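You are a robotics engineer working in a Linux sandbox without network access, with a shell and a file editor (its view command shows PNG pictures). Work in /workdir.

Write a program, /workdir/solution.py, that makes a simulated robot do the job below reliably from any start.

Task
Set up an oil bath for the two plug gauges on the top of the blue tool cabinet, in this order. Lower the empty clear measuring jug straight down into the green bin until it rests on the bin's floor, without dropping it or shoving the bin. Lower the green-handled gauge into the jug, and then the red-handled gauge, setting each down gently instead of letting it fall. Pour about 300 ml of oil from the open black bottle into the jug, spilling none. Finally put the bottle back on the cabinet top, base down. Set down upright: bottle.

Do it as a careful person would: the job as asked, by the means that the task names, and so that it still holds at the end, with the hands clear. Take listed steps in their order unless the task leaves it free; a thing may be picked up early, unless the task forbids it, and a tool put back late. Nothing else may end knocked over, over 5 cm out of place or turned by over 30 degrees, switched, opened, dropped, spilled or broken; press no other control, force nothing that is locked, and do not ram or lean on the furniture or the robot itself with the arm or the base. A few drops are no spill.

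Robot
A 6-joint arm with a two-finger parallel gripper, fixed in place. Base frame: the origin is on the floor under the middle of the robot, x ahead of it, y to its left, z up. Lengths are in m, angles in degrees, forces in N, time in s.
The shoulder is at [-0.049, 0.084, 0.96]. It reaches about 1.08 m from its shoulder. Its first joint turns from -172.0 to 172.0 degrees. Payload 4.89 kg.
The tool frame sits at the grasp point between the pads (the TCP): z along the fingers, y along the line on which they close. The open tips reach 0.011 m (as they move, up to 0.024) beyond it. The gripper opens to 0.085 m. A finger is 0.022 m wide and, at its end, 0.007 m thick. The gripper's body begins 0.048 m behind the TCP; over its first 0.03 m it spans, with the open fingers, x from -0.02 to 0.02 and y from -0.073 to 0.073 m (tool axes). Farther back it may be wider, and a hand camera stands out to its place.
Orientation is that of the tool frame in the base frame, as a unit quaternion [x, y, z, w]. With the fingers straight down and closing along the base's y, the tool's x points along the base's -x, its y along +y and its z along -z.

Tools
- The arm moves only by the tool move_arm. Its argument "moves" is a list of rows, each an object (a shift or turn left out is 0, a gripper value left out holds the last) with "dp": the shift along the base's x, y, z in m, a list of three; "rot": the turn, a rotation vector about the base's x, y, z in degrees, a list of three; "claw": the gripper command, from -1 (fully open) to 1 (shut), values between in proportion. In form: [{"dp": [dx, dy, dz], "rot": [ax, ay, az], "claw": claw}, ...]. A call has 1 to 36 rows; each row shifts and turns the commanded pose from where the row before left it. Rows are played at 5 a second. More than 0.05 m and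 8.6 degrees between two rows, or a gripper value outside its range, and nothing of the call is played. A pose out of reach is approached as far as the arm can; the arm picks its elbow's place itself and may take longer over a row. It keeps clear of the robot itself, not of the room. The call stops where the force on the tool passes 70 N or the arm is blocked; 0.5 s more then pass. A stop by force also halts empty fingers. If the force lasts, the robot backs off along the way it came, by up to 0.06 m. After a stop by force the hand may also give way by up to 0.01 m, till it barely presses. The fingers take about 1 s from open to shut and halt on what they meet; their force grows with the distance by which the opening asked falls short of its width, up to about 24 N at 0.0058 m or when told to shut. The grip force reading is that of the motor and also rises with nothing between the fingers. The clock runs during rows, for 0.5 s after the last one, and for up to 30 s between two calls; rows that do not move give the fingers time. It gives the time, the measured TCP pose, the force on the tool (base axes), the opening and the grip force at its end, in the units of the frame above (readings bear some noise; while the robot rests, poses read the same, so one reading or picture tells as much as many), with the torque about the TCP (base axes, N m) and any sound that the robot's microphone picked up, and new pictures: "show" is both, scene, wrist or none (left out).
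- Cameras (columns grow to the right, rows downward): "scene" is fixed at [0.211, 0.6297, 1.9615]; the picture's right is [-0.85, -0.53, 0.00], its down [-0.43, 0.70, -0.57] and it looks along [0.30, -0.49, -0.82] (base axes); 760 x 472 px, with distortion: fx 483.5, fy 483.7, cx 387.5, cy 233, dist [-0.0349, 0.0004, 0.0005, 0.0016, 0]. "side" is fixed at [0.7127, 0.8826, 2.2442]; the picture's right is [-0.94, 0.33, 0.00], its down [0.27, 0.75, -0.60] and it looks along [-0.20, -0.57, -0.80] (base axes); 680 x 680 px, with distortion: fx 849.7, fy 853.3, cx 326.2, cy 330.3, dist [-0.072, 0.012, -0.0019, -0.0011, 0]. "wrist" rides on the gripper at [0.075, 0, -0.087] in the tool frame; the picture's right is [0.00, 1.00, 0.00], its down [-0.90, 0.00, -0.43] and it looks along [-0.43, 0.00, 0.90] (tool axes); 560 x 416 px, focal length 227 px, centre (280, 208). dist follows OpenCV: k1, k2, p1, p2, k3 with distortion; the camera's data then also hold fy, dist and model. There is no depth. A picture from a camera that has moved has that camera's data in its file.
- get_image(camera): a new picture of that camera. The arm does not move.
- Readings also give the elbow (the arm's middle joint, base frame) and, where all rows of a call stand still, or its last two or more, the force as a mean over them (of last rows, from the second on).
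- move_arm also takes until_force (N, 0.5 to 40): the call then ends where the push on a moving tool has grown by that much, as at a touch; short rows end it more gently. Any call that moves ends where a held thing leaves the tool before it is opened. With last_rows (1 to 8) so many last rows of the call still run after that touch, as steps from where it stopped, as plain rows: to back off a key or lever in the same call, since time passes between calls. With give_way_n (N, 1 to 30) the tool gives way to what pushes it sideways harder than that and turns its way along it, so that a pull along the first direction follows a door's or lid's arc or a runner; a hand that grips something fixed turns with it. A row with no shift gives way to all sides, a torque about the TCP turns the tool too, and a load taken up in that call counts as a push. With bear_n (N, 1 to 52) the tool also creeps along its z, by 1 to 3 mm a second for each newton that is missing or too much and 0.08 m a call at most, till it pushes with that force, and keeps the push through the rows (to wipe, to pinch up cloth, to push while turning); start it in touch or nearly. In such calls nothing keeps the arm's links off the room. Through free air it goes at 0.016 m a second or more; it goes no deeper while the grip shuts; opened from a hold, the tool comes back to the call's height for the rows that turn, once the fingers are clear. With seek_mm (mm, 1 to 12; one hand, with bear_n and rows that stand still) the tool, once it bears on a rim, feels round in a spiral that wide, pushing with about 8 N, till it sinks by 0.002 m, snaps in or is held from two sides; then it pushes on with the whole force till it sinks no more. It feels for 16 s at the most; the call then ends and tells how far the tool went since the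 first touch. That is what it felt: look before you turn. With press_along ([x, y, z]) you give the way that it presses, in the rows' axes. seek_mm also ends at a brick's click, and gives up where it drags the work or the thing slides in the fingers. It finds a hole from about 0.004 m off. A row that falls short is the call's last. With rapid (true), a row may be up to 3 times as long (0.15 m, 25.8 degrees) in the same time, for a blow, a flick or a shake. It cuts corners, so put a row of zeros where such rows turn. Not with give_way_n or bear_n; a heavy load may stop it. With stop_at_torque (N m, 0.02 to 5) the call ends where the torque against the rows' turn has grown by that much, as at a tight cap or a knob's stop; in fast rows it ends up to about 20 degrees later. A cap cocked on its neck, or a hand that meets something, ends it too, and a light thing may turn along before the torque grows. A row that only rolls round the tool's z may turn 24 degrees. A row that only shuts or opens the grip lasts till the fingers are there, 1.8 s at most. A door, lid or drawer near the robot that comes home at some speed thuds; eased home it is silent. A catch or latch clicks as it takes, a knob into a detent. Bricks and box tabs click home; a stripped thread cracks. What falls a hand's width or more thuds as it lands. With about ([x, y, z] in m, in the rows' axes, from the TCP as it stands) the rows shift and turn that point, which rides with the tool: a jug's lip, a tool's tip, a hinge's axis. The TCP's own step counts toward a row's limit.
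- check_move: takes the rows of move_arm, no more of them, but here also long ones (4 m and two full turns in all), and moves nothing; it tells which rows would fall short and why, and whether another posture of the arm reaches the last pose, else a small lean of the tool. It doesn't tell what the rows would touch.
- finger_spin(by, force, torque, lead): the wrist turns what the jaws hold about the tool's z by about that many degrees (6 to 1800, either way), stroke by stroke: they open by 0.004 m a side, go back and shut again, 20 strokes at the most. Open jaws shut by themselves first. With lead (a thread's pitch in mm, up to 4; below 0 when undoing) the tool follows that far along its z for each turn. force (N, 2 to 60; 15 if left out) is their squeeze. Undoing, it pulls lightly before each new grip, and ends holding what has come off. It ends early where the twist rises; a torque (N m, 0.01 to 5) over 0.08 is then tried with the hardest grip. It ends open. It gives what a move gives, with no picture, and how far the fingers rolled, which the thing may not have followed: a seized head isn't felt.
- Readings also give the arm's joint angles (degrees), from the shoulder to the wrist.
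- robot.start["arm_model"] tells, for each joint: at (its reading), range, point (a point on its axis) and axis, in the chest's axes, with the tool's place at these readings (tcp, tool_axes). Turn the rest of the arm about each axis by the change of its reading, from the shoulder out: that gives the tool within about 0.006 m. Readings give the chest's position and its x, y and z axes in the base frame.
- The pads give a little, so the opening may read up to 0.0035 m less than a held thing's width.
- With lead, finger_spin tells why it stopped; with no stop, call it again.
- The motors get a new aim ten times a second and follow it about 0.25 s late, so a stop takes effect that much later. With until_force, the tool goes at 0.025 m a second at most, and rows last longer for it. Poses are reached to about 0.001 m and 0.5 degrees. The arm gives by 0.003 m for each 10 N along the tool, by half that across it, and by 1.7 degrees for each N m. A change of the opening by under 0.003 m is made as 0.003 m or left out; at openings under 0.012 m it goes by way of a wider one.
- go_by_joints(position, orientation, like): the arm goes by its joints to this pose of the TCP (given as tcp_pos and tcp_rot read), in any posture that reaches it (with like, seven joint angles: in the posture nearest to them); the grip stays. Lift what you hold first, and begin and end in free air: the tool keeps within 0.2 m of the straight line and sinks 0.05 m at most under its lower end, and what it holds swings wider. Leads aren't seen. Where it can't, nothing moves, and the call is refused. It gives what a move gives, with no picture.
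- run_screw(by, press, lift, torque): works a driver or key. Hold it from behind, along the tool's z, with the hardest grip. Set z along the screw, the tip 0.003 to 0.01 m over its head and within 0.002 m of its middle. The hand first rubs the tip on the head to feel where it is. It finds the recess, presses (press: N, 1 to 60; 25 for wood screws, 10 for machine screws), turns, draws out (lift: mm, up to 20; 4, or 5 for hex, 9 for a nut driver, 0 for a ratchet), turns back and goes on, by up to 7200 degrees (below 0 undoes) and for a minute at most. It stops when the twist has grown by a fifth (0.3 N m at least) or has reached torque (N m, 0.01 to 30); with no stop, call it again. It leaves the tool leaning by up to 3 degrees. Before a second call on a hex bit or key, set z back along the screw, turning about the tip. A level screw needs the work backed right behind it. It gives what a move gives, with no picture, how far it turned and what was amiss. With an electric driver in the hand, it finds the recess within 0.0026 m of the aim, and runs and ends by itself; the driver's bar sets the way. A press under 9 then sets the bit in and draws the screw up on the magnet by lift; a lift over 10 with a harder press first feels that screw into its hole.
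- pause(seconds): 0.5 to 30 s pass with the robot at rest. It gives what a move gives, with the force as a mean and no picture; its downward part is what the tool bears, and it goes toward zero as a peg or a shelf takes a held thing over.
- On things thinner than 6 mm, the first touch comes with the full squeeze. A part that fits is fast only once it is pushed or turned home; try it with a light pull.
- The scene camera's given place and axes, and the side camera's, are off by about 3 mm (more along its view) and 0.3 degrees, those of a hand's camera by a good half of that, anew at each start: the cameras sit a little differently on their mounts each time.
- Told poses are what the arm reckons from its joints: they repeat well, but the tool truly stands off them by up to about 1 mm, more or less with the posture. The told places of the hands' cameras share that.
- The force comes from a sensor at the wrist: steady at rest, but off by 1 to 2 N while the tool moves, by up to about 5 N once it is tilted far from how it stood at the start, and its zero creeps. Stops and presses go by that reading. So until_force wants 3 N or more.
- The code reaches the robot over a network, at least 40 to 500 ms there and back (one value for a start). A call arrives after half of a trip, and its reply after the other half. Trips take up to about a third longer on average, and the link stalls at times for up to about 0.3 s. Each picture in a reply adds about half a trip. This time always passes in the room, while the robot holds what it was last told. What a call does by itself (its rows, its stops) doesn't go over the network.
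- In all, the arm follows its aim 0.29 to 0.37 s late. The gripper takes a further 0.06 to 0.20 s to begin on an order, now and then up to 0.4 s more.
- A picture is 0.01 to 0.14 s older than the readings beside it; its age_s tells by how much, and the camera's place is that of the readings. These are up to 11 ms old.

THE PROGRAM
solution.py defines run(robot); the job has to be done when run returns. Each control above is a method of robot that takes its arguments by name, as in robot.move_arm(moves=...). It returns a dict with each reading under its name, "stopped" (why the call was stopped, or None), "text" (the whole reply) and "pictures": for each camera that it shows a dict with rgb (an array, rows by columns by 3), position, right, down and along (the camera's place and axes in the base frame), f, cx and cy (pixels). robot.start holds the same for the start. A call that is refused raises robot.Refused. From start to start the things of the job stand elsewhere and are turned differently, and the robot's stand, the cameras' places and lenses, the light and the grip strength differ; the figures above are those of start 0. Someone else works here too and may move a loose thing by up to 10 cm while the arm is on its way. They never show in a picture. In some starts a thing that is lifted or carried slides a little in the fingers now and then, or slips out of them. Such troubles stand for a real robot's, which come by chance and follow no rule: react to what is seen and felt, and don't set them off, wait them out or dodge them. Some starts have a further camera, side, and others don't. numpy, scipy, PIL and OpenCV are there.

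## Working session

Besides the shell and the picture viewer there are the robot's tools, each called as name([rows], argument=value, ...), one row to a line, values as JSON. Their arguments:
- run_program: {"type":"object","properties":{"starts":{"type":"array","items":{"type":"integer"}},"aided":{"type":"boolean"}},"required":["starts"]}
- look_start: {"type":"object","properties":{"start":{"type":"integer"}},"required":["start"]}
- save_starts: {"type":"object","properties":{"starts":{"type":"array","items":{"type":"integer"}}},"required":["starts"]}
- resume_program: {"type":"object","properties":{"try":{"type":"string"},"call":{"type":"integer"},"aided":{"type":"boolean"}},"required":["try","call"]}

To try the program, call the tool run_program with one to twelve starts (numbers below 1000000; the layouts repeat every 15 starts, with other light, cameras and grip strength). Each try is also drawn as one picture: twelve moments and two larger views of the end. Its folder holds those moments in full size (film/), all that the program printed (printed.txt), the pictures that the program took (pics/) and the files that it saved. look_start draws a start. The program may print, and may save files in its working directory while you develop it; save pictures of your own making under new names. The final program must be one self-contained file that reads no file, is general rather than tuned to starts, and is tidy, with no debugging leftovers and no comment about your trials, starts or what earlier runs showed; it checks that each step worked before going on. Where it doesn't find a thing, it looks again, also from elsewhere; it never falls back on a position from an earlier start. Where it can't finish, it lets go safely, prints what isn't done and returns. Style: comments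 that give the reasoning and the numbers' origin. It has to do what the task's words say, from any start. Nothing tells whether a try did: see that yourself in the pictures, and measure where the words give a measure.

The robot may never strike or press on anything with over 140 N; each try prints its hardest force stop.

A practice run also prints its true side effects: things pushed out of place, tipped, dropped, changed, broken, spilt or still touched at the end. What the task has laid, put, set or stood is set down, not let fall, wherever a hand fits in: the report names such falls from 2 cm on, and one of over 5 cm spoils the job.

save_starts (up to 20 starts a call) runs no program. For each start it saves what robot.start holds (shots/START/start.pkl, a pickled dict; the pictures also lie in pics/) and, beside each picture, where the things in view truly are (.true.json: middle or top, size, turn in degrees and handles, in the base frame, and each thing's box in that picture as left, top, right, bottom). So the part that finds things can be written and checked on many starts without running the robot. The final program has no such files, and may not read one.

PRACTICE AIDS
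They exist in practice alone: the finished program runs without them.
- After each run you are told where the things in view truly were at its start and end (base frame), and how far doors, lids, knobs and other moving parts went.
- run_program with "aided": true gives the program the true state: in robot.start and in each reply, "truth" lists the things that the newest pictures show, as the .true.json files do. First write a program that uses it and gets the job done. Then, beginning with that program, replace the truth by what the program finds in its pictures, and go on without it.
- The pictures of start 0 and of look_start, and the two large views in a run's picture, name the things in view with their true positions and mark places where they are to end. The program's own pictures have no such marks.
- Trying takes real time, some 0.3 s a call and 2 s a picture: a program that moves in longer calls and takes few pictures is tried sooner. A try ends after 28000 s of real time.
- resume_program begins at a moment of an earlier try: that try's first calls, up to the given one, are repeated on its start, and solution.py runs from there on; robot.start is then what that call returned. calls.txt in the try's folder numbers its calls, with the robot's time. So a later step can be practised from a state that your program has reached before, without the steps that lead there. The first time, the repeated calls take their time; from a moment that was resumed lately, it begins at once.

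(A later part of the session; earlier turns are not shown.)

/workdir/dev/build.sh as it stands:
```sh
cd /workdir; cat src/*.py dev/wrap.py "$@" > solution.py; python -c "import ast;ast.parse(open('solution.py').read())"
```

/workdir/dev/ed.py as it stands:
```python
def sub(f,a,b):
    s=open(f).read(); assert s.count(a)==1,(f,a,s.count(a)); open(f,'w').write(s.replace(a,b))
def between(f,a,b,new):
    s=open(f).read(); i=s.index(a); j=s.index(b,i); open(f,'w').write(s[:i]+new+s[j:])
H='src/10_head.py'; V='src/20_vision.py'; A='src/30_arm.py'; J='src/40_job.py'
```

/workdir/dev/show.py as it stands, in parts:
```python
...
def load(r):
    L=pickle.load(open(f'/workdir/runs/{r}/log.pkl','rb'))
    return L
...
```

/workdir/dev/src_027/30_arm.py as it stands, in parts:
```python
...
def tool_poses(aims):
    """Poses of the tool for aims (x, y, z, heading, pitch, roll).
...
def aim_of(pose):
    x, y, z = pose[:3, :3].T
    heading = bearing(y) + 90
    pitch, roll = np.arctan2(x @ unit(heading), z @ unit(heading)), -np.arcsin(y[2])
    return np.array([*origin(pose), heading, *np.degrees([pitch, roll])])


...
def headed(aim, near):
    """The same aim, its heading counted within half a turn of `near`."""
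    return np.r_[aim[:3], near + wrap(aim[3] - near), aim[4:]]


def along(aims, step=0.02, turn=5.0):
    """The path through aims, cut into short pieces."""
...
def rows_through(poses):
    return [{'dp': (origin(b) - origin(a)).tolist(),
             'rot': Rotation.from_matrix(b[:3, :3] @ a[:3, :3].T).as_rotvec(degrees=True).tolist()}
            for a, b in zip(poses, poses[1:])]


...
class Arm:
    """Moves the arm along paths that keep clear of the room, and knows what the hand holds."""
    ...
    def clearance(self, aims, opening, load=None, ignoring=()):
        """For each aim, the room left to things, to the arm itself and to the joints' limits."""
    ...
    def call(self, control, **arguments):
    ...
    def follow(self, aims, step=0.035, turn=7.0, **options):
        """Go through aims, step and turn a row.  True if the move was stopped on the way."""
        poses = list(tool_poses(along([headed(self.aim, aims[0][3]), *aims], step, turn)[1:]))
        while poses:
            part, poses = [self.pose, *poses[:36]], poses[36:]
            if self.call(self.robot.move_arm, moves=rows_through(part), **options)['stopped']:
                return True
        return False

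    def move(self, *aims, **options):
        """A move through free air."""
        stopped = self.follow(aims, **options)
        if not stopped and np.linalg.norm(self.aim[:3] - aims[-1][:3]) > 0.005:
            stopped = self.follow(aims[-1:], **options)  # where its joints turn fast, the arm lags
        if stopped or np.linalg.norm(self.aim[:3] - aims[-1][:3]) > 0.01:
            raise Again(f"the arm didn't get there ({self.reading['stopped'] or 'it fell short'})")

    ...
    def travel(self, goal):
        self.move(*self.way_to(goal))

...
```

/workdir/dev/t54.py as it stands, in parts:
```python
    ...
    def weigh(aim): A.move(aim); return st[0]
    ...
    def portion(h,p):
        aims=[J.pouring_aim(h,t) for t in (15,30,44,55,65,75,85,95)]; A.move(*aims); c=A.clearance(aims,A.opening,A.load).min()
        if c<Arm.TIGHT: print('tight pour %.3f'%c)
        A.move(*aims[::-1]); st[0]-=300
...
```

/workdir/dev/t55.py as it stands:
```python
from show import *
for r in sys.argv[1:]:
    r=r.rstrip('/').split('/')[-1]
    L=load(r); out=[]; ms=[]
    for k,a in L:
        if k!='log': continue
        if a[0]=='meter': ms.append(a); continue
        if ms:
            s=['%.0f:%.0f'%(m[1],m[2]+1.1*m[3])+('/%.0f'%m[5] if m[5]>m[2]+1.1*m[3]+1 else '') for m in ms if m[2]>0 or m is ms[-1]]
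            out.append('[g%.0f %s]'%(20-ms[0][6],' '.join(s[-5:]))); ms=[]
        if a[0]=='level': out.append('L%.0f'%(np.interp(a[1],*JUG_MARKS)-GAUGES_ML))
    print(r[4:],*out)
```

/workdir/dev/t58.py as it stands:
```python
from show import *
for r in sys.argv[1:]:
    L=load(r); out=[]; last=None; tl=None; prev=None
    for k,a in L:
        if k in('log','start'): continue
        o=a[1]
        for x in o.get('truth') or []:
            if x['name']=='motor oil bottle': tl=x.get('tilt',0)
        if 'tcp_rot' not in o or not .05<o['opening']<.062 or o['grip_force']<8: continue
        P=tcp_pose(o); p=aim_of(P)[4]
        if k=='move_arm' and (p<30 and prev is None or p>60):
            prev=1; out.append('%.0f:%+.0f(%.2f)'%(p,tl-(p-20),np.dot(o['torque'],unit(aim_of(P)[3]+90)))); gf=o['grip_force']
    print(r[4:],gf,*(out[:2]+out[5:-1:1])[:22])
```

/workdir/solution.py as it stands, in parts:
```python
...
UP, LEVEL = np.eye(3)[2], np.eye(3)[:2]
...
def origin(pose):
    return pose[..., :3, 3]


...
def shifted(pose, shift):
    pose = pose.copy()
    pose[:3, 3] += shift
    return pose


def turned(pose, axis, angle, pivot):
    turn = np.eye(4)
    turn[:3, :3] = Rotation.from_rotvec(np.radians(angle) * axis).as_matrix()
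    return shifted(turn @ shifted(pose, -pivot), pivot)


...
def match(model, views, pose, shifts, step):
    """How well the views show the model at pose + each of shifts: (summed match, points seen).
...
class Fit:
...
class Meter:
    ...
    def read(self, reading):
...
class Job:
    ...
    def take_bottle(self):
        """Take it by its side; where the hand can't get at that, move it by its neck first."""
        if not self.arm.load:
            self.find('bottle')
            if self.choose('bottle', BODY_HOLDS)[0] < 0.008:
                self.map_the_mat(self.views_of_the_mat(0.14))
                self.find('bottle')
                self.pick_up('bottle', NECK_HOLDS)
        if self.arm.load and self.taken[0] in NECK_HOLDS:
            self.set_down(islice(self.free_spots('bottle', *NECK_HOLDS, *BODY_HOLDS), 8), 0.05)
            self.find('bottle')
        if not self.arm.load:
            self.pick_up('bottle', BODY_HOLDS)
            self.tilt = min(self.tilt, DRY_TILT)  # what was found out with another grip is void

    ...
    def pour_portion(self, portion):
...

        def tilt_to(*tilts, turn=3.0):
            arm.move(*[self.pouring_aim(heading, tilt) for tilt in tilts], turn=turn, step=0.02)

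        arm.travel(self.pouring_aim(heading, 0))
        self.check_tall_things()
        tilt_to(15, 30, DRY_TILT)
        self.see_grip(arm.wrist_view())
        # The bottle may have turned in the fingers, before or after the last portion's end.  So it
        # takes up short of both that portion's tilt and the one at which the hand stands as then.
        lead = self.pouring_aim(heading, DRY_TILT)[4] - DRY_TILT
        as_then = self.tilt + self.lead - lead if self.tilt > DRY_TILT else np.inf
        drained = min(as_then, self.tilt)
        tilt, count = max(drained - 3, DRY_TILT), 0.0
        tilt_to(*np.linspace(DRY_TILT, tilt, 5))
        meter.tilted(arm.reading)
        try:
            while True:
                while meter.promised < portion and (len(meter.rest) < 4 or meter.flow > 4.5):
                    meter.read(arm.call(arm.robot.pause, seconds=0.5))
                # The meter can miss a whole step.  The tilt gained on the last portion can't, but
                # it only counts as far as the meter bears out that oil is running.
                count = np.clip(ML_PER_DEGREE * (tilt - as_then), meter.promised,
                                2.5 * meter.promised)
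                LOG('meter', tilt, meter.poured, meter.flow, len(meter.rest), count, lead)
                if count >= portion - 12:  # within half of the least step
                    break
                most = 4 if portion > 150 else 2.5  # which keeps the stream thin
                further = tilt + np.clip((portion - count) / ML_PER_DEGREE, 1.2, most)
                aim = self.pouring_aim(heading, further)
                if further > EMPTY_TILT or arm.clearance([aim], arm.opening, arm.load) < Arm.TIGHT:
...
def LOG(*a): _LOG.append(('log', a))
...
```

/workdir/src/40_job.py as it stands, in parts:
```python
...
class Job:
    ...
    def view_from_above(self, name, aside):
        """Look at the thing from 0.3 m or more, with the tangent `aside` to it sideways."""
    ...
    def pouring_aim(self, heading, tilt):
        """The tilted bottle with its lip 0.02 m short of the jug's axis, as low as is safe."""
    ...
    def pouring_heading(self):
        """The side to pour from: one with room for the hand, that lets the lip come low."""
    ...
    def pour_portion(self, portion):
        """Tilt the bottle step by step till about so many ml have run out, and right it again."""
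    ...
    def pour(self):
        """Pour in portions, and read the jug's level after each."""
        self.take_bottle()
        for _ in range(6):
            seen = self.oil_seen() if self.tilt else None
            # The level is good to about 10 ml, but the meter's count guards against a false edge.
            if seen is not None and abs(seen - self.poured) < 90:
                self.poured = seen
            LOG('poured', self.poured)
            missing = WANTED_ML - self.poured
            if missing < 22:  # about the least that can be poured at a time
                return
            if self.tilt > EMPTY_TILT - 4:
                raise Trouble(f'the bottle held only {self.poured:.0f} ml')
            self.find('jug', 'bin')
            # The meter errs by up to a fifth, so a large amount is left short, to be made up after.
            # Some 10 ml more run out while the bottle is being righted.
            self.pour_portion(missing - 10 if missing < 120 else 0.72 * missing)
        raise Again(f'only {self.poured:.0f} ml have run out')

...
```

run_program(starts=[138,141,134,150,151,152], aided=true)

```text
start 138: the program ran to its end; ended at 696 s after 328 calls; force stops 0; side effects: none; picture: runs/028_start138/film.png
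truly, at the start (base frame, m): measuring jug middle [0.486, 0.288, 1.032], turned -117.0 degrees; parts bin middle [0.593, -0.15, 1.022], turned -90.0 degrees; green plug gauge middle [0.727, 0.318, 1.008], turned -45.0 degrees; red plug gauge middle [0.755, 0.228, 1.008], turned 148.0 degrees; motor oil bottle middle [0.652, -0.03, 1.071], turned 1.0 degrees; tool cabinet top top [0.618, 0.07, 0.96], turned -90.0 degrees
truly, at the end (base frame, m): measuring jug middle [0.591, -0.148, 1.036], turned 179.0 degrees; parts bin middle [0.593, -0.15, 1.022], turned -90.0 degrees; green plug gauge middle [0.599, -0.127, 1.016], turned 73.0 degrees; red plug gauge middle [0.62, -0.164, 1.016], turned 104.0 degrees; motor oil bottle middle [0.574, 0.076, 1.071], turned -91.0 degrees; tool cabinet top top [0.618, 0.07, 0.96], turned -90.0 degrees; ink pad middle [0.703, 0.11, 0.968], turned -90.0 degrees; lid middle [0.803, 0.05, 0.971], turned -90.0 degrees; rubber stamp middle [0.703, 0.25, 0.999], turned -90.0 degrees; top tool cabinet drawer middle [0.516, 0.07, 0.863], slid to 0.0 (shut 0.0, open 0.375)
truly, parts that move: top tool cabinet drawer slides from 0 (shut) to 375 (open) mm: 0 at the start, 0 to 0 on the way, 0 at the end; second tool cabinet drawer slides from 0 (shut) to 375 (open) mm: 0 at the start, 0 to 0 on the way, 0 at the end; third tool cabinet drawer slides from 0 (shut) to 375 (open) mm: 0 at the start, 0 to 0 on the way, 0 at the end
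Oil poured: 284 ml; seen at the end: 278 ml
Done.

start 141: the program ran to its end; ended at 522 s after 298 calls; force stops 0; side effects: none; picture: runs/028_start141/film.png
truly, at the start (base frame, m): measuring jug middle [0.496, 0.264, 1.032], turned -175.0 degrees; parts bin middle [0.687, -0.19, 1.022], turned 118.0 degrees; green plug gauge middle [0.803, 0.188, 1.008], turned 131.0 degrees; red plug gauge middle [0.76, 0.083, 1.008], turned 53.0 degrees; motor oil bottle middle [0.468, -0.089, 1.071], turned -41.0 degrees; tool cabinet top top [0.618, 0.02, 0.96], turned -90.0 degrees; ink pad middle [0.623, 0.06, 0.968], turned -90.0 degrees
truly, at the end (base frame, m): measuring jug middle [0.683, -0.19, 1.036], turned 29.0 degrees; parts bin middle [0.687, -0.19, 1.022], turned 118.0 degrees; green plug gauge middle [0.681, -0.215, 1.016], turned 72.0 degrees; red plug gauge middle [0.657, -0.176, 1.016], turned 173.0 degrees; motor oil bottle middle [0.492, 0.021, 1.071], turned -105.0 degrees; tool cabinet top top [0.618, 0.02, 0.96], turned -90.0 degrees; lid middle [0.723, 0.0, 0.971], turned -90.0 degrees; ink pad middle [0.623, 0.06, 0.968], turned -90.0 degrees; rubber stamp middle [0.623, 0.2, 0.999], turned -90.0 degrees; top tool cabinet drawer middle [0.516, 0.02, 0.863], slid to 0.0 (shut 0.0, open 0.375)
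truly, parts that move: top tool cabinet drawer slides from 0 (shut) to 375 (open) mm: 0 at the start, 0 to 0 on the way, 0 at the end; second tool cabinet drawer slides from 0 (shut) to 375 (open) mm: 0 at the start, 0 to 0 on the way, 0 at the end; third tool cabinet drawer slides from 0 (shut) to 375 (open) mm: 0 at the start, 0 to 0 on the way, 0 at the end
Oil poured: 290 ml; seen at the end: 306 ml
Done.

start 134: the program ran to its end; ended at 501 s after 371 calls; force stops 0; side effects: none; picture: runs/028_start134/film.png
truly, at the start (base frame, m): measuring jug middle [0.173, 0.535, 1.032], turned 135.0 degrees; parts bin middle [0.535, 0.427, 1.022], turned -43.0 degrees; green plug gauge middle [0.447, 0.741, 1.008], turned 45.0 degrees; red plug gauge middle [0.52, 0.702, 1.008], turned -117.0 degrees; motor oil bottle middle [0.336, 0.463, 1.071], turned -46.0 degrees; tool cabinet top top [0.423, 0.522, 0.96], turned -45.0 degrees
truly, at the end (base frame, m): measuring jug middle [0.533, 0.426, 1.036], turned -128.0 degrees; parts bin middle [0.535, 0.427, 1.022], turned -43.0 degrees; green plug gauge middle [0.523, 0.451, 1.016], turned 142.0 degrees; red plug gauge middle [0.559, 0.421, 1.016], turned 166.0 degrees; motor oil bottle middle [0.337, 0.461, 1.071], turned -47.0 degrees; tool cabinet top top [0.423, 0.522, 0.96], turned -45.0 degrees; ink pad middle [0.456, 0.612, 0.968], turned -45.0 degrees; rubber stamp middle [0.358, 0.711, 0.999], turned -45.0 degrees; lid middle [0.57, 0.641, 0.971], turned -45.0 degrees; top tool cabinet drawer middle [0.35, 0.45, 0.863], slid to 0.0 (shut 0.0, open 0.375)
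truly, parts that move: top tool cabinet drawer slides from 0 (shut) to 375 (open) mm: 0 at the start, 0 to 0 on the way, 0 at the end; second tool cabinet drawer slides from 0 (shut) to 375 (open) mm: 0 at the start, 0 to 0 on the way, 0 at the end; third tool cabinet drawer slides from 0 (shut) to 375 (open) mm: 0 at the start, 0 to 0 on the way, 0 at the end
pouring the oil: row 1 steps farther than a row can; nothing moved
Oil poured: 286 ml; seen at the end: 270 ml
Done.

start 150: the program ran to its end; ended at 469 s after 259 calls; force stops 0; side effects: none; picture: runs/028_start150/film.png
truly, at the start (base frame, m): measuring jug middle [0.484, 0.28, 1.032], turned -90.0 degrees; parts bin middle [0.555, -0.091, 1.022], turned -178.0 degrees; green plug gauge middle [0.681, 0.345, 1.008], turned 97.0 degrees; red plug gauge middle [0.767, 0.294, 1.008], turned 9.0 degrees; motor oil bottle middle [0.498, 0.104, 1.071], turned 157.0 degrees; tool cabinet top top [0.618, 0.12, 0.96], turned -90.0 degrees
truly, at the end (base frame, m): measuring jug middle [0.557, -0.089, 1.036], turned 93.0 degrees; parts bin middle [0.555, -0.091, 1.022], turned -178.0 degrees; green plug gauge middle [0.578, -0.104, 1.016], turned 89.0 degrees; red plug gauge middle [0.534, -0.102, 1.016], turned -173.0 degrees; motor oil bottle middle [0.499, 0.104, 1.071], turned 157.0 degrees; tool cabinet top top [0.618, 0.12, 0.96], turned -90.0 degrees; ink pad middle [0.68, 0.135, 0.968], turned -90.0 degrees; rubber stamp middle [0.68, 0.275, 0.999], turned -90.0 degrees; lid middle [0.78, 0.075, 0.971], turned -90.0 degrees; top tool cabinet drawer middle [0.516, 0.12, 0.863], slid to 0.0 (shut 0.0, open 0.375)
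truly, parts that move: top tool cabinet drawer slides from 0 (shut) to 375 (open) mm: 0 at the start, 0 to 0 on the way, 0 at the end; second tool cabinet drawer slides from 0 (shut) to 375 (open) mm: 0 at the start, 0 to 0 on the way, 0 at the end; third tool cabinet drawer slides from 0 (shut) to 375 (open) mm: 0 at the start, 0 to 0 on the way, 0 at the end
Oil poured: 304 ml; seen at the end: 298 ml
Done.

start 151: the program ran to its end; ended at 459 s after 267 calls; force stops 0; side effects: none; picture: runs/028_start151/film.png
truly, at the start (base frame, m): measuring jug middle [0.476, 0.366, 1.032], turned 86.0 degrees; parts bin middle [0.603, -0.13, 1.022], turned 92.0 degrees; green plug gauge middle [0.767, 0.285, 1.008], turned 37.0 degrees; red plug gauge middle [0.697, 0.349, 1.008], turned 76.0 degrees; motor oil bottle middle [0.446, 0.16, 1.071], turned -75.0 degrees; tool cabinet top top [0.618, 0.12, 0.96], turned -90.0 degrees
truly, at the end (base frame, m): measuring jug middle [0.601, -0.128, 1.036], turned 3.0 degrees; parts bin middle [0.603, -0.13, 1.022], turned 92.0 degrees; green plug gauge middle [0.576, -0.147, 1.016], turned -87.0 degrees; red plug gauge middle [0.606, -0.115, 1.016], turned 124.0 degrees; motor oil bottle middle [0.445, 0.161, 1.071], turned -75.0 degrees; tool cabinet top top [0.618, 0.12, 0.96], turned -90.0 degrees; ink pad middle [0.645, 0.16, 0.968], turned -90.0 degrees; lid middle [0.745, 0.1, 0.971], turned -90.0 degrees; rubber stamp middle [0.645, 0.3, 0.999], turned -90.0 degrees; top tool cabinet drawer middle [0.516, 0.12, 0.863], slid to 0.0 (shut 0.0, open 0.375)
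truly, parts that move: top tool cabinet drawer slides from 0 (shut) to 375 (open) mm: 0 at the start, 0 to 0 on the way, 0 at the end; second tool cabinet drawer slides from 0 (shut) to 375 (open) mm: 0 at the start, 0 to 0 on the way, 0 at the end; third tool cabinet drawer slides from 0 (shut) to 375 (open) mm: 0 at the start, 0 to 0 on the way, 0 at the end
Oil poured: 292 ml; seen at the end: 284 ml
Done.

start 152: the program ran to its end; ended at 539 s after 316 calls; force stops 0; side effects: none; picture: runs/028_start152/film.png
truly, at the start (base frame, m): measuring jug middle [0.531, 0.264, 1.032], turned 99.0 degrees; parts bin middle [0.651, -0.133, 1.022], turned 98.0 degrees; green plug gauge middle [0.804, 0.262, 1.008], turned 69.0 degrees; red plug gauge middle [0.853, 0.323, 1.008], turned 64.0 degrees; motor oil bottle middle [0.555, 0.09, 1.071], turned 134.0 degrees; tool cabinet top top [0.668, 0.07, 0.96], turned -90.0 degrees
truly, at the end (base frame, m): measuring jug middle [0.65, -0.131, 1.036], turned 8.0 degrees; parts bin middle [0.651, -0.133, 1.022], turned 98.0 degrees; green plug gauge middle [0.639, -0.156, 1.016], turned -13.0 degrees; red plug gauge middle [0.632, -0.11, 1.016], turned 163.0 degrees; motor oil bottle middle [0.55, 0.19, 1.071], turned 152.0 degrees; tool cabinet top top [0.668, 0.07, 0.96], turned -90.0 degrees; ink pad middle [0.73, 0.072, 0.968], turned -90.0 degrees; rubber stamp middle [0.73, 0.212, 0.999], turned -90.0 degrees; lid middle [0.83, 0.012, 0.971], turned -90.0 degrees; top tool cabinet drawer middle [0.566, 0.07, 0.863], slid to 0.0 (shut 0.0, open 0.375)
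truly, parts that move: top tool cabinet drawer slides from 0 (shut) to 375 (open) mm: 0 at the start, 0 to 0 on the way, 0 at the end; second tool cabinet drawer slides from 0 (shut) to 375 (open) mm: 0 at the start, 0 to 0 on the way, 0 at the end; third tool cabinet drawer slides from 0 (shut) to 375 (open) mm: 0 at the start, 0 to 0 on the way, 0 at the end
Oil poured: 284 ml; seen at the end: 292 ml
Done.
```

```bash
cd /workdir/dev && python t55.py ../runs/028_start* | cut -c1-300; python t58.py 028_start138 028_start141 028_start134 | cut -c1-200; cat calls.py | head -20; grep -n -i "refus" ../runs/028_start134/calls.txt | head
```

```text
start134 [g1 76:57 80:123 84:208] L256 L244 [g0 88:34/85] L288 L284 L276 L264
start138 [g-10 72:17 76:17 80:75 84:161 87:228] L193 L216 [g-10 84:14 86:29 89:78] L272 L264 [g-10 89:23] L288 L280 L280 L276
start141 [g-0 80:47 84:116 88:209] L208 L197 [g0 90:32/42 92:88] L300 L280 L300 L312
start150 [g-1 76:36 80:124 84:205] L220 L232 [g-1 86:39/42 87:67] L300 L308 L288 L308
start151 [g-1 80:32 84:98 88:195 89:214] L205 L216 [g0 91:24 94:63/73] L288 L296 L284 L284
start152 [g0 80:11 84:11 88:81 92:175 94:213] L171 L201 [g-8 88:36/42 90:85/94] L268 L300 L292 L292
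start138 23.3 20:+0(-0.38) 68:-2(-0.04) 86:-10(0.01) 90:-10(-0.08) 94:-10(-0.10) 98:-10(-0.07) 102:-10(-0.10) 106:-10(-0.14) 110:-10(-0.09) 114:-10(-0.09) 116:-9(-0.13) 105:-10(-0.09) 73:-9(-0.03) 114
start141 32.6 20:-0(-0.05) 65:+0(-0.02) 76:+0(-0.04) 80:-0(0.06) 84:+0(-0.04) 88:-0(0.00) 92:+0(-0.04) 96:-1(-0.06) 100:-0(-0.04) 104:+0(-0.06) 108:+0(-0.00) 96:-0(0.06) 60:-0(-0.01) 105:-0(-0.03) 108
start134 21.3 20:+0(0.06) 63:+0(0.07) 75:+0(0.05) 79:-0(-0.10) 83:-0(-0.03) 87:+0(-0.13) 91:+0(-0.16) 95:-0(-0.22) 99:-0(-0.17) 103:+0(-0.15) 91:-0(-0.05) 65:-1(-0.02) 100:-3(-0.14) 102:-3(-0.16) 104:
from show import *
np.set_printoptions(suppress=True)
r=sys.argv[1]; a0=int(sys.argv[2]); a1=int(sys.argv[3]) if len(sys.argv)>3 else 10**6
L=load(r); n=0
for i,(k,a) in enumerate(L):
    if k in('start','log'): continue
    n+=1; kw,o=a
    if a0<=n<=a1:
        if k=='check_move': print(n,k,o['text'][:90]); continue
        if k=='get_image': print(n,f'[{i}]',k,kw['camera']); continue
        print(n,f'[{i}]',k,len(kw.get('moves',())),'uf' if kw.get('until_force') else '',o.get('time_s'),np.round(aim_of(tcp_pose(o)),3),'J',o.get('joint angles'),'op',o['opening'],'F',o['ft_force'],o['stopped'] or '', o['text'][:int(os.environ.get('TX',0))])
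```

```bash
cd /workdir/dev && python - <<'E'
from show import *
L=load('028_start134'); n=0; idx=[]
for i,(k,a) in enumerate(L):
    if k in('start','log'):
        if k=='log' and a[0] in('poured',): print(n,a)
        continue
    n+=1
print(n)
E
grep -n -i "farther\|refus" -B3 -A3 ../runs/028_start134/calls.txt | cut -c1-200| head -20; sed -n 1,3p ../runs/028_start134/calls.txt | cut -c1-200; wc -l ../runs/028_start134/calls.txt
```

```text
135 ('poured', 0.0)
233 ('poured', np.float64(250.2961783439493))
350 ('poured', np.float64(286.12420382165635))
370
1 1.2 s move_arm
2 1.3 s get_image
3 1.5 s get_image
370 ../runs/028_start134/calls.txt
```

```bash
cd /workdir/dev && python calls.py 028_start134 300 350 | grep -v "pause\|check_move" | cut -c1-220
```

```text
301 [386] move_arm 1  419.2 [  0.508   0.311   1.204  74.953 107.723  -0.043] J [26.4, 14.6, 0.0, 63.1, 65.8, 103.2, 132.8] op 0.0571 F [-0.8, -0.6, -5.1]  
306 [392] move_arm 3  424.9 [ 0.505  0.305  1.2   75.02  95.412  0.106] J [22.1, 7.5, 0.0, 72.8, 77.0, 94.3, 127.2] op 0.0571 F [0.4, 0.0, -5.0]  
308 [394] move_arm 20  432.3 [ 0.517  0.344  1.255 75.129 40.363  0.165] J [4.3, -8.7, 0.0, 99.3, 111.6, 43.9, 118.2] op 0.0571 F [0.1, 0.7, -6.5]  
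310 [396] move_arm 9  435.6 [  0.321   0.302   1.269 104.818  44.386  -0.413] J [0.1, -23.3, 0.0, 96.5, 59.0, 46.3, 69.3] op 0.0571 F [0.4, 0.1, -5.9]  
311 [397] get_image wrist
324 [411] move_arm 36  446.9 [  0.402   0.218   1.268 -25.999  45.416   0.292] J [34.3, -22.0, 0.0, 105.8, 110.1, 127.5, -128.6] op 0.0571 F [-1.0, 0.0, -6.2]  
326 [413] move_arm 34  455.2 [  0.32    0.3     1.268 105.172  44.688  -0.167] J [-0.1, -23.2, 0.0, 96.4, 58.4, 46.7, 68.8] op 0.0571 F [0.2, 0.2, -6.5]  
327 [414] get_image wrist
349 [437] move_arm 35  468.2 [  0.314   0.315   1.269 -45.213  45.132   0.227] J [55.9, -6.4, 0.0, 85.2, 68.1, 133.9, -74.4] op 0.0571 F [-0.7, 0.2, -5.7]  
350 [438] get_image wrist
```

```bash
cd /workdir && python - <<'E'
import sys; sys.path.insert(0,'dev')
from ed import *
between(A,"        poses = list(tool_poses(along([headed(self.aim","    def move(self","""        path = along([headed(self.aim, aims[0][3]), *aims], step, turn)[1:]
        for i in range(0, len(path), 32):  # of a call's 36 rows, some may go to make up for a lag
            first = along([headed(self.aim, path[i][3]), path[i]], step, turn)
            rows = rows_through(tool_poses([*first, *path[i + 1:i + 32]]))
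            if self.call(self.robot.move_arm, moves=rows, **options)['stopped']:
                return True
        return False

""")
sub(J,"""            # Some 10 ml more run out while the bottle is being righted.
            self.pour_portion(missing - 10 if missing < 120 else 0.72 * missing)""","""            # Some 5 ml more run out while the bottle is being righted.
            self.pour_portion(missing - 5 if missing < 120 else 0.72 * missing)""")
E
cd dev; python show.py t 028_start152 | cut -c1-150; python - <<'E'
from show import *
rng=np.random.default_rng(0); e=0
for _ in range(1000):
    P=np.eye(4); P[:3,:3]=Rotation.random().as_matrix(); e=max(e,abs(tool_poses(aim_of(P))-P).max())
print(e)
E
```

```text
== 028_start152
38 82.4 touch jug True [0.0001 0.0006 0.0008 0.16   0.383  0.0883] [-0.7, -0.2, 0.0]
75 149.1 touch green True [ 0.0004 -0.0008 -0.0009  0.0213 -0.4198 -0.0238] [0.1, -0.6, -1.5]
112 215.0 touch red True [-0.     -0.0007  0.0008 -0.2061  0.2425 -0.1145] [-1.4, 1.7, -2.3]
148 266.2 touch bottle True [ 0.001   0.0002 -0.0006 -0.0443  0.1083  0.0948] [-0.4, 0.9, -6.4]
305 521.4 touch bottle True [-0.0003  0.0001 -0.0012  0.0579 -0.0969 -0.2198] [-3.3, 2.2, -5.2]
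2.8727020762175925e-15
```

View /workdir/runs/028_start152/film.png

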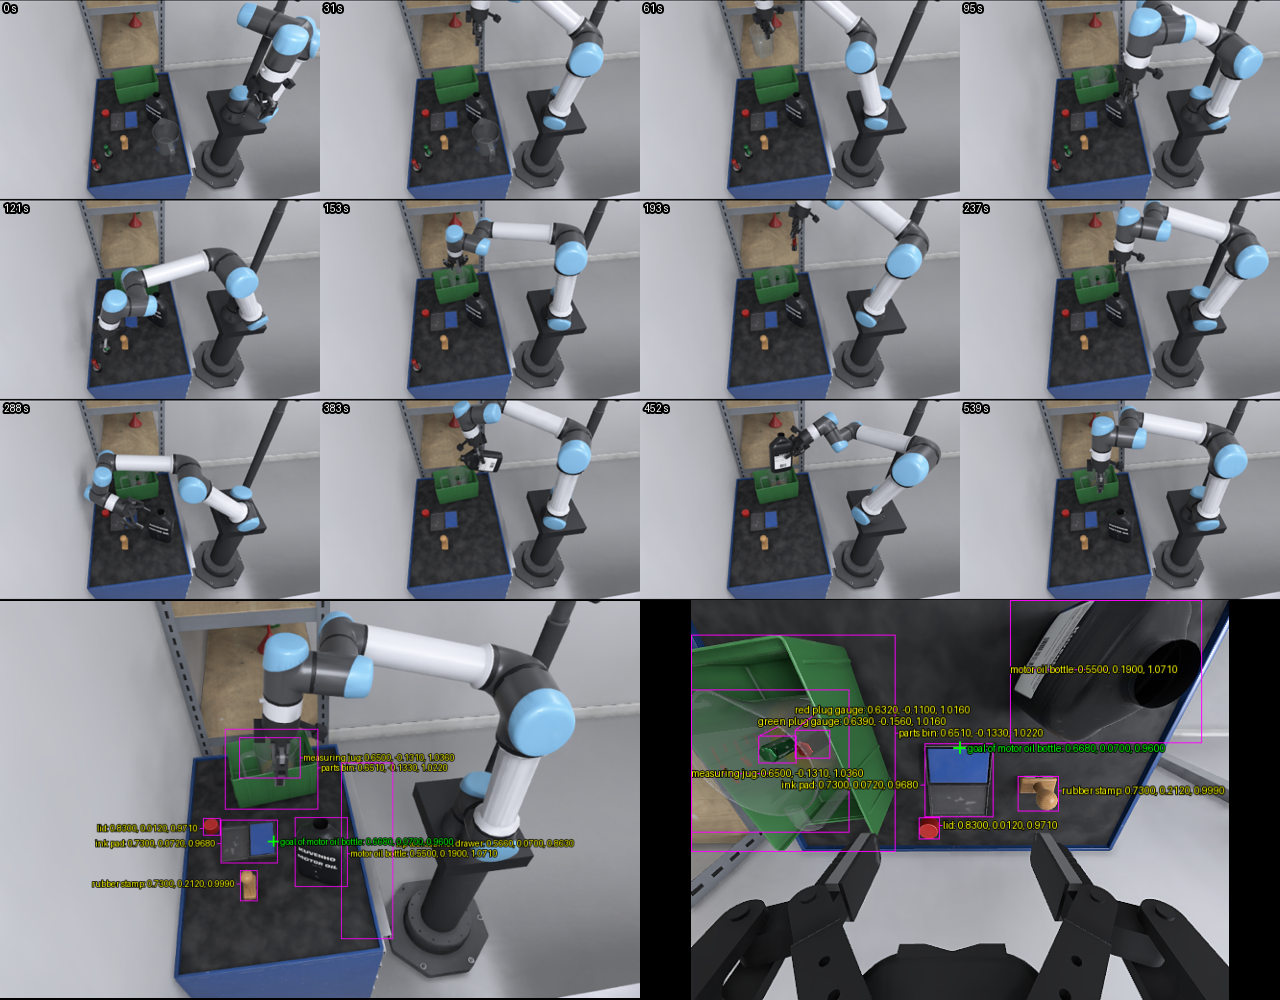

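```bash
cd /workdir && for f in runs/02[0-8]_*/printed.txt; do grep -v "^Done\|^Oil" $f | sort | uniq -c | sed "s|^|$(dirname $f | cut -d/ -f2) |"; done | cut -c1-170 | head -40; cat dev/t54.py | head -80
```

```text
020_start11       1 lowering the jug into the bin: the measuring jug is not where it was; trying again
020_start12       1 Not done: pouring the oil; putting the bottle back; checking the oil; topping up the oil; putting the bottle back
020_start12       5 pouring the oil: the measuring jug was not found; trying again
020_start13       1 lowering the jug into the bin: the measuring jug is not where it was; trying again
020_start14       1 Not done: lowering the jug into the bin; lowering the green gauge into the jug; lowering the red gauge into the jug; pouring the oil; putting the bott
020_start14       1 lowering the jug into the bin: no clear way was found for the measuring jug; trying again
020_start14       2 lowering the jug into the bin: no clear way was found; trying again
020_start14       2 lowering the jug into the bin: the measuring jug did not come to rest at the right height; trying again
020_start2       1 Not done: putting the bottle back; checking the oil; topping up the oil; putting the bottle back
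020_start2       1 pouring the oil: the arm didn't get to its aim (fell short); trying again
020_start2       5 putting the bottle back: no clear way was found for the oil bottle; trying again
020_start7       1 Not done: lowering the jug into the bin; lowering the green gauge into the jug; lowering the red gauge into the jug; pouring the oil; putting the bottl
020_start7       5 lowering the jug into the bin: the fingers missed the measuring jug; trying again
021_start14       1 Not done: putting the bottle back; checking the oil
021_start14       1 lowering the red gauge into the jug: the red gauge is not where it was; trying again
021_start14       5 putting the bottle back: no clear way was found for the oil bottle; trying again
021_start7       1 pouring the oil: the hand has no room at the oil bottle; trying again
022_start4       1 weighed 267.19234105425903 level 261.54458598726137
022_start4       1 weighed 487.55423187179184 level 437.50000000000034
023_start16       1 lowering the jug into the bin: the measuring jug is not where it was
024_start108       1 lowering the jug into the bin: the measuring jug has been moved
025_start1       1    [inject] bin bottle
025_start1       1    [inject] bin green
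025_start1       1    [inject] bin jug
025_start1       1    [inject] pour broken off
025_start1       1    [inject] slip bottle
025_start1       1    [inject] slip green
025_start1       1    [inject] slip jug
025_start1       1    [inject] slip red
025_start1       1    [inject] spot taken
025_start1       1 lowering the green gauge into the jug: the green bin has been moved
025_start1       1 lowering the green gauge into the jug: the green gauge slipped out of the fingers
025_start1       1 lowering the jug into the bin: the green bin has been moved
025_start1       1 lowering the jug into the bin: the measuring jug slipped out of the fingers
025_start1       1 lowering the red gauge into the jug: the red gauge slipped out of the fingers
025_start1       1 pouring the oil: injected
025_start1       1 pouring the oil: the green bin has been moved
025_start1       1 pouring the oil: the oil bottle slipped out of the fingers
025_start14       1    [inject] bin bottle
025_start14       1    [inject] bin green
# kinematic dry run of the whole job on random layouts, with perfect seeing
from common import *
import io,contextlib,multiprocessing as mp
D=pickle.load(open('/workdir/shots/0/start.pkl','rb'))
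PAD=(0,.055,.045,0,.02); LID=(0,0,0,.017,.02)
def foot(name,pose):
    if name=='pad': return place(pose,np.vstack([ring(.055*f,.045*f,.01,24,8) for f in (.5,1)]))
    if name=='lid': return place(pose,ring(.017,.017,.01))
    return place(pose,np.vstack([ring(l+r,w+r,.01,32,2 if l==0 else 8 if name!='jug' else 4)+(m,0,0) for m,l,w,r,h in KINDS[name].solids]))
def solids(n): return [PAD] if n=='pad' else [LID] if n=='lid' else KINDS[n].solids
def layout(seed):
    g=np.random.default_rng(seed); U=g.uniform
    C=upright((g.choice([.568,.618,.618,.668]),g.choice([.02,.07,.12]),TOP),0) if g.random()>.12 else turned(upright((.668,.07,TOP),0),UP,g.choice([45,45,-45,20,-20]),np.zeros(3))
    while True:
        px,py=U(0,.09),U(0,.09)
        S=dict(bin=(U(-.1,.08),U(-.25,-.15),g.choice([0,0,0,180,180,180,90,-90])+g.normal()*10),jug=(U(-.17,-.03),U(.16,.26),U(0,360)),bottle=(U(-.17,.04),U(-.12,.1),U(0,360)),
               pad=(px,py,0),stamp=(px,py+.14,0),lid=(px+.1,py-.06,0),green=(U(0,.2),U(.06,.315),0),red=(U(0,.2),U(.06,.315),0))
        T={k:C@upright((x,y,0),a) for k,(x,y,a) in S.items()}; ok=True
        for a in T:
            f=foot(a,T[a])
            if (abs(local_to(C,f if a!='jug' else place(T[a],JUG_FOOT))[:,:2])>np.array(MAT)+.008).any(): ok=False;break
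            for b in T:
                gap=.005 if {a,b}<= {'pad','stamp','lid'} else .02
                if b!=a and min(distance_to(s,local_to(T[b],f)).min() for s in solids(b))<gap: ok=False;break
            if not ok: break
        if ok: return C,T
def trial(seed):
    C,T=layout(seed); flat={k:T.pop(k) for k in ('pad','lid')}
    class Rb:
        start=D; Refused=KeyError
        def check_move(s,moves): return {'text':'every row is in reach'}
        def pause(s,seconds): return J.arm.reading
    J=Job(Rb()); A=J.arm; worst=[9]
    def go(aim):
        P=tool_poses(aim); A.reading=dict(A.reading,tcp_pos=origin(P),tcp_rot=Rotation.from_matrix(P[:3,:3]).as_quat(),stopped=None)
    def follow(aims,step=0,turn=0,**o):
        path=along([headed(A.aim,aims[0][3]),*aims]); sl=A.linkage.solve(tool_poses(path))[0].min(); worst[0]=min(worst[0],sl)
        if o.get('until_force') and step==.002: go(raised(aims[-1],.012)); return True
        go(aims[-1]); return False
    A.follow=follow
    def setop(w):
        if w==0: w=cur[0].width
        A.reading=dict(A.reading,opening=w)
    A.set_opening=setop; cur=[None]; ch=J.choose
    def choose(*a): r=ch(*a); cur[0]=r[1]; return r
    J.choose=choose
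    A.wrist_view=A.scene_view=J.view_past_load=lambda:1
    J.see_grip=lambda v:None; J.sight=lambda n,v,turn=0:J.things[n]
    def mapmat(views):
        others={**flat,**{k:v for k,v in J.things.items()}}
        J.is_bare=lambda p:(abs(local_to(C,p)[:,:2])<np.array(MAT)-.012).all() and all(distance_to(s,local_to(others[k],p+.005*UP)).min()>.014 for k in others if k!='bottle' for s in solids(k))
    J.map_the_mat=mapmat
    def survey():
        J.room=A.room=Room(C); J.things=J.room.things; J.views_of_the_mat(.14); J.things.update(T); mapmat(0)
    J.survey=survey; st=[0]
    def stm(names):
        if A.load or names[0] not in ('red','green'): print('search',names,A.load and A.load.name)
        J.views_of_the_mat(.14); return []
    J.search_the_mat=stm
    def weigh(aim): A.move(aim); return st[0]
    J.weigh=weigh
    def portion(h,p):
        aims=[J.pouring_aim(h,t) for t in (15,30,44,55,65,75,85,95)]; A.move(*aims); c=A.clearance(aims,A.opening,A.load).min()
        if c<Arm.TIGHT: print('tight pour %.3f'%c)
        A.move(*aims[::-1]); st[0]-=300
    J.pour_portion=portion
    def oil():
        if len(J.view_from_above('jug',5)+J.view_from_above('jug',-5))<2: print('no level view')
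    J.check_oil=oil
    global Job_
    out=io.StringIO(); t=time.process_time()
    with contextlib.redirect_stdout(out):
        try: run_with(J)
        except Exception as e:
            import traceback; print('CRASH',[f.name for f in traceback.extract_tb(e.__traceback__)][3:8],repr(e)[:40])
    lines=out.getvalue().splitlines()
    return seed,[l for i,l in enumerate(lines) if l not in lines[:i] and l!='Done.'],worst[0],time.process_time()-t
def run_with(J):
    g=dict(globals()); g['Job']=lambda r:J
    type(run)(run.__code__,g)(None)
```

```bash
cd /workdir && sed -n 80,100p dev/t54.py; cat dev/common.py | head -12; nproc; python - <<'E'
import sys; sys.path.insert(0,'dev')
from ed import *
f='dev/t54.py'
between(f,"    def weigh(aim)","    global Job_","""    def portion(p):
        h=J.pouring_heading(); A.travel(J.pouring_aim(h,0))
        aims=[J.pouring_aim(h,t) for t in (15,30,44,55,65,75,85,95)]; A.move(*aims); c=A.clearance(aims,A.opening,A.load).min()
        if c<Arm.TIGHT: print('tight pour %.3f'%c)
        A.move(*aims[::-1]); J.poured+=p; J.tilt=90
    J.pour_portion=portion
    def oil():
        n=len(J.view_from_above('jug',.75)+J.view_from_above('jug',-.75))
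        if n<2: print('level views',n,bool(A.load))
        return J.poured
    J.oil_seen=oil
""")
sub(f,"and l!='Done.'","and l!='Done.' and not l.startswith('Oil')")
E
bash dev/build.sh; cd dev; timeout 560 python t54.py 0 100 2>&1 | tail -20 | cut -c1-250
```

```text
    type(run)(run.__code__,g)(None)
if __name__=='__main__':
    seeds=range(int(sys.argv[1]),int(sys.argv[2])) if len(sys.argv)==3 else map(int,sys.argv[2:])
    with mp.Pool(os.cpu_count()) as p: R=p.map(trial,list(seeds),1)
    for s,l,w,t in R:
        if l or w<-1: print(s,'slack %.0f'%w,'%.0fs'%t,' | '.join(x[:110] for x in l if not x.startswith('Not done')),'FAIL' if any(x.startswith('Not') for x in l) else '')
    print(len(R),'failed',sum(any(x.startswith('Not') for x in l) for _,l,_,_ in R),'max time',max(r[3] for r in R))
import sys,os,pickle,json,glob,time,numpy as np,cv2
sys.path.insert(0,'/workdir/dev')
def LOG(*a): pass
for f in sorted(glob.glob('/workdir/src/*.py')): exec(compile(open(f).read(),f,'exec'))
def truth_spots(things):
    S={}
    for t in things:
        n=t['name']; c=t.get('centre') or t.get('top'); y=t.get('yaw',0); z=t.get('foot_top_z',[TOP])[0]
        if n=='measuring jug': p=np.array(c)-0.015*unit(y); S['jug']=upright((p[0],p[1],z),y)
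        for nm,k,dy in (('parts bin','bin',-90),('motor oil bottle','bottle',0),('green plug gauge','green',0),('red plug gauge','red',0),('tool cabinet top','cabinet',90),('rubber stamp','stamp',0),('ink pad','pad',0),('lid','lid',0)):
            if n==nm: S[k]=upright((c[0],c[1],z),y+dy)
    return S
2
81 slack 9 5s CRASH ['attempt', 'pour', 'take_bottle', 'pick_up', 'confirm'] AttributeError("'int' object has no attr 
82 slack 6 6s CRASH ['attempt', 'pour', 'take_bottle', 'pick_up', 'confirm'] AttributeError("'int' object has no attr 
83 slack 3 6s CRASH ['attempt', 'pour', 'take_bottle', 'pick_up', 'confirm'] AttributeError("'int' object has no attr 
84 slack 9 6s CRASH ['attempt', 'pour', 'take_bottle', 'pick_up', 'confirm'] AttributeError("'int' object has no attr 
85 slack 9 6s CRASH ['attempt', 'pour', 'take_bottle', 'pick_up', 'confirm'] AttributeError("'int' object has no attr 
86 slack 9 6s CRASH ['attempt', 'pour', 'take_bottle', 'pick_up', 'confirm'] AttributeError("'int' object has no attr 
87 slack 9 6s CRASH ['attempt', 'pour', 'take_bottle', 'pick_up', 'confirm'] AttributeError("'int' object has no attr 
88 slack 9 7s CRASH ['attempt', 'pour', 'take_bottle', 'pick_up', 'confirm'] AttributeError("'int' object has no attr 
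89 slack -12 6s CRASH ['attempt', 'pour', 'take_bottle', 'pick_up', 'confirm'] AttributeError("'int' object has no attr 
90 slack -2 5s CRASH ['attempt', 'pour', 'take_bottle', 'pick_up', 'confirm'] AttributeError("'int' object has no attr 
91 slack 9 6s CRASH ['attempt', 'pour', 'take_bottle', 'pick_up', 'confirm'] AttributeError("'int' object has no attr 
92 slack 6 5s CRASH ['attempt', 'pour', 'take_bottle', 'pick_up', 'confirm'] AttributeError("'int' object has no attr 
93 slack 9 5s CRASH ['attempt', 'pour', 'take_bottle', 'pick_up', 'confirm'] AttributeError("'int' object has no attr 
94 slack 9 7s CRASH ['attempt', 'pour', 'take_bottle', 'pick_up', 'confirm'] AttributeError("'int' object has no attr 
95 slack 9 5s CRASH ['attempt', 'pour', 'take_bottle', 'pick_up', 'confirm'] AttributeError("'int' object has no attr 
96 slack 9 5s CRASH ['attempt', 'pour', 'take_bottle', 'pick_up', 'confirm'] AttributeError("'int' object has no attr 
97 slack 9 7s CRASH ['attempt', 'pour', 'take_bottle', 'pick_up', 'confirm'] AttributeError("'int' object has no attr 
98 slack 9 5s CRASH ['attempt', 'pour', 'take_bottle', 'pick_up', 'confirm'] AttributeError("'int' object has no attr 
99 slack 7 7s CRASH ['attempt', 'pour', 'take_bottle', 'pick_up', 'confirm'] AttributeError("'int' object has no attr 
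100 failed 0 max time 8.240084815999992
```

```bash
cd /workdir/dev && sed -i 's/    J.see_grip=lambda v:None;/    J.confirm=lambda *a,**k:None; J.see_grip=lambda v:None;/' t54.py && timeout 570 python t54.py 0 100 2>&1 | tail -25 | cut -c1-220
```

```text
(no output)
```

```bash
cd /workdir/dev && (timeout 2400 python t54.py 0 120 > t54.out 2>&1; tail -25 t54.out | cut -c1-220)
```

```text
Still running in the background as job /tmp/bash_jobs.1000/7bac179383b8 (pid 9363).
```

```bash
cd /workdir/dev && cut -c1-220 t54.out | tail -30
```

```text
5 slack -3 13s  
7 slack -12 17s  
25 slack 7 17s search ['bin'] jug 
29 slack 6 19s search ['bin'] jug | level views 1 True 
61 slack -2 22s  
65 slack 9 14s level views 1 True 
89 slack -12 14s  
90 slack -2 11s  
100 slack 9 13s level views 1 True 
120 failed 0 max time 29.979804337999994
```

```bash
cd /workdir && cat > dev/final.sh <<'E'
cd /workdir; cat src/*.py | grep -v '^ *LOG(' > solution.py
python - <<'P'
import ast,re,collections
s=open('solution.py').read(); t=ast.parse(s)
print('lines',s.count('\n'),'long',[i+1 for i,l in enumerate(s.splitlines()) if len(l)>100],'LOG' in s,'truth' in s,re.findall(r'\bopen\(|pickle',s))
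words=collections.Counter(re.findall(r'[A-Za-z_]\w*',s))
defs=[n.name for n in ast.walk(t) if isinstance(n,(ast.FunctionDef,ast.ClassDef))]+[n.id for n in ast.walk(t) if isinstance(n,ast.Name) and isinstance(n.ctx,ast.Store)]+[n.attr for n in ast.walk(t) if isinstance(n,ast.Attribute) and isinstance(n.ctx,ast.Store)]
print('used once',{d for d in defs if words[d]<2})
for f in ast.walk(t):
    if isinstance(f,ast.FunctionDef):
        st={n.id for n in ast.walk(f) if isinstance(n,ast.Name) and isinstance(n.ctx,ast.Store)}|{a.arg for a in f.args.args}
        ld={n.id for n in ast.walk(f) if isinstance(n,ast.Name) and isinstance(n.ctx,ast.Load)}
        if st-ld-{'_','self'}: print(f.name,st-ld-{'_','self'})
P
E
bash dev/final.sh; grep -n -i "trial\|start\b\|starts\|earlier\|run " solution.py | cut -c1-140
```

```text
lines 1528 long [] False False []
used once set()
381:        trial = turned(pose, UP, angle, origin(pose))
382:        total, seen = match(model, views, trial, shifts, step)
384:        fits.append(Fit(total[i], seen[i], shifted(trial, shifts[i])))
650:    """The arm's joints in closed form, in the posture it starts in: elbow up, wrist down."""
654:    def __init__(self, start):
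655:        model = start['arm_model']
657:        self.shoulder = points[0] + start['chest position']
725:        self.robot, self.reading = robot, robot.start
726:        self.linkage = Linkage(robot.start)
773:        start = self.aim
774:        end = headed(goal, start[3])
775:        other_way_round = end - (0, 0, 0, np.copysign(360, end[3] - start[3]), 0, 0)
777:            yield [start, end]
779:                up, down = (raised(aim, max(height - aim[2], 0)) for aim in (start, end))
782:                yield [start, up, down, end]
783:                yield [start, up, first, last, down, end]
786:                    yield [start, up, np.r_[hub, first[3:]], np.r_[hub, last[3:]], down, end]
787:                    yield [start, np.r_[hub, (first[3:] + last[3:]) / 2], end]
964:        """What will have run out by the time that the bottle can be tilted back."""
1286:        """The spots as (the hand's room there, spot), best first; earlier ones win a near tie."""
1404:        """Tilt the bottle step by step till about so many ml have run out, and right it again."""
1480:            # Some 5 ml more run out while the bottle is being righted.
1482:        raise Again(f'only {self.poured:.0f} ml have run out')
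```

```bash
cd /workdir && python - <<'E'
import sys; sys.path.insert(0,'dev')
from ed import *
between(J,"        # The bottle may have turned in the fingers, before","        lead = self.pouring_aim","""        # Pouring takes up 3 degrees short of where the last portion ended.  The bottle may have
        # turned in the fingers, so that is reckoned by its own tilt and by the hand's pitch, and
        # the lower of the two counts.
""")
between(J,"                # The meter can miss a whole step.","                count = np.clip","""                # A jump in the sensor's error can hide a whole step from the meter.  The pitch
                # gained since the last portion tells the amount too, provided that oil is running.
""")
sub(J,"as_then = self.tilt","same_pitch = self.tilt")
sub(J,"min(as_then, self.tilt)","min(same_pitch, self.tilt)")
sub(J,"(tilt - as_then)","(tilt - same_pitch)")
sub(J,"# what was found out with another grip is void","# a tilt found with another grip tells nothing")
sub(V,"""        trial = turned(pose, UP, angle, origin(pose))
        total, seen = match(model, views, trial, shifts, step)
        i = int(total.argmax())
        fits.append(Fit(total[i], seen[i], shifted(trial, shifts[i])))""","""        spun = turned(pose, UP, angle, origin(pose))
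        total, seen = match(model, views, spun, shifts, step)
        i = int(total.argmax())
        fits.append(Fit(total[i], seen[i], shifted(spun, shifts[i])))""")
E
bash dev/final.sh; cp solution.py dev/final_029.py; sed -n '/def pour_portion/,/def bottle_back/p' solution.py
```

```text
lines 1529 long [] False False []
used once set()
    def pour_portion(self, portion):
        """Tilt the bottle step by step till about so many ml have run out, and right it again."""
        arm, meter, heading = self.arm, Meter(), self.pouring_heading()

        def tilt_to(*tilts, turn=3.0):
            arm.move(*[self.pouring_aim(heading, tilt) for tilt in tilts], turn=turn, step=0.02)

        arm.travel(self.pouring_aim(heading, 0))
        self.check_tall_things()
        tilt_to(15, 30, DRY_TILT)
        self.see_grip(arm.wrist_view())
        # Pouring takes up 3 degrees short of where the last portion ended.  The bottle may have
        # turned in the fingers, so that is reckoned by its own tilt and by the hand's pitch, and
        # the lower of the two counts.
        lead = self.pouring_aim(heading, DRY_TILT)[4] - DRY_TILT
        same_pitch = self.tilt + self.lead - lead if self.tilt > DRY_TILT else np.inf
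        drained = min(same_pitch, self.tilt)
        tilt, count = max(drained - 3, DRY_TILT), 0.0
        tilt_to(*np.linspace(DRY_TILT, tilt, 5))
        meter.tilted(arm.reading)
        try:
            while True:
                while meter.promised < portion and (len(meter.rest) < 4 or meter.flow > 4.5):
                    meter.read(arm.call(arm.robot.pause, seconds=0.5))
                # A jump in the sensor's error can hide a whole step from the meter.  The pitch
                # gained since the last portion tells the amount too, provided that oil is running.
                count = np.clip(ML_PER_DEGREE * (tilt - same_pitch), meter.promised,
                                2.5 * meter.promised)
                if count >= portion - 12:  # within half of the least step
                    break
                most = 4 if portion > 150 else 2.5  # which keeps the stream thin
                further = tilt + np.clip((portion - count) / ML_PER_DEGREE, 1.2, most)
                aim = self.pouring_aim(heading, further)
                if further > EMPTY_TILT or arm.clearance([aim], arm.opening, arm.load) < Arm.TIGHT:
                    break
                tilt = further
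                tilt_to(tilt)
                meter.tilted(arm.reading)
        finally:
            self.tilt, self.lead = max(tilt, drained), lead
            self.poured += max(count, meter.promised)
            if arm.load:
                # A quick tilt back cuts the stream; the lip stays over the jug for the last drops.
                tilt_to(tilt - 12, turn=6)
                arm.call(arm.robot.pause, seconds=2)
                tilt_to(*np.linspace(tilt - 12, 20, 6)[1:])

    def oil_seen(self):
        """The oil in the jug by its level, in ml, or None if the level doesn't show."""
        # Slanting views from opposite sides, so that an error in the jug's place cancels.
        views = self.view_from_above('jug', 0.75) + self.view_from_above('jug', -0.75)
        jug = self.sight('jug', views) if views else None
        if jug is None:
            return None
        heights, levels = np.arange(0.01, 0.09, 0.0005), []
        for view in views:
            totals, seen = np.array([match(oil_model(height), [view], jug, np.zeros((1, 3)), 0.001)
                                     for height in heights])[..., 0].T
            quality = totals / np.maximum(seen, 20)
            if quality.max() > 0.2:
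                levels.append(heights[quality.argmax()])
        return np.interp(np.mean(levels), *JUG_MARKS) - GAUGES_ML if levels else None

    def pour(self):
        """Pour in portions, and read the jug's level after each."""
        self.take_bottle()
        for _ in range(6):
            seen = self.oil_seen() if self.tilt else None
            # The level is good to about 10 ml, but the meter's count guards against a false edge.
            if seen is not None and abs(seen - self.poured) < 90:
                self.poured = seen
            missing = WANTED_ML - self.poured
            if missing < 22:  # about the least that can be poured at a time
                return
            if self.tilt > EMPTY_TILT - 4:
                raise Trouble(f'the bottle held only {self.poured:.0f} ml')
            self.find('jug', 'bin')
            # The meter errs by up to a fifth, so a large amount is left short, to be made up after.
            # Some 5 ml more run out while the bottle is being righted.
            self.pour_portion(missing - 5 if missing < 120 else 0.72 * missing)
        raise Again(f'only {self.poured:.0f} ml have run out')

    def bottle_back(self):
```

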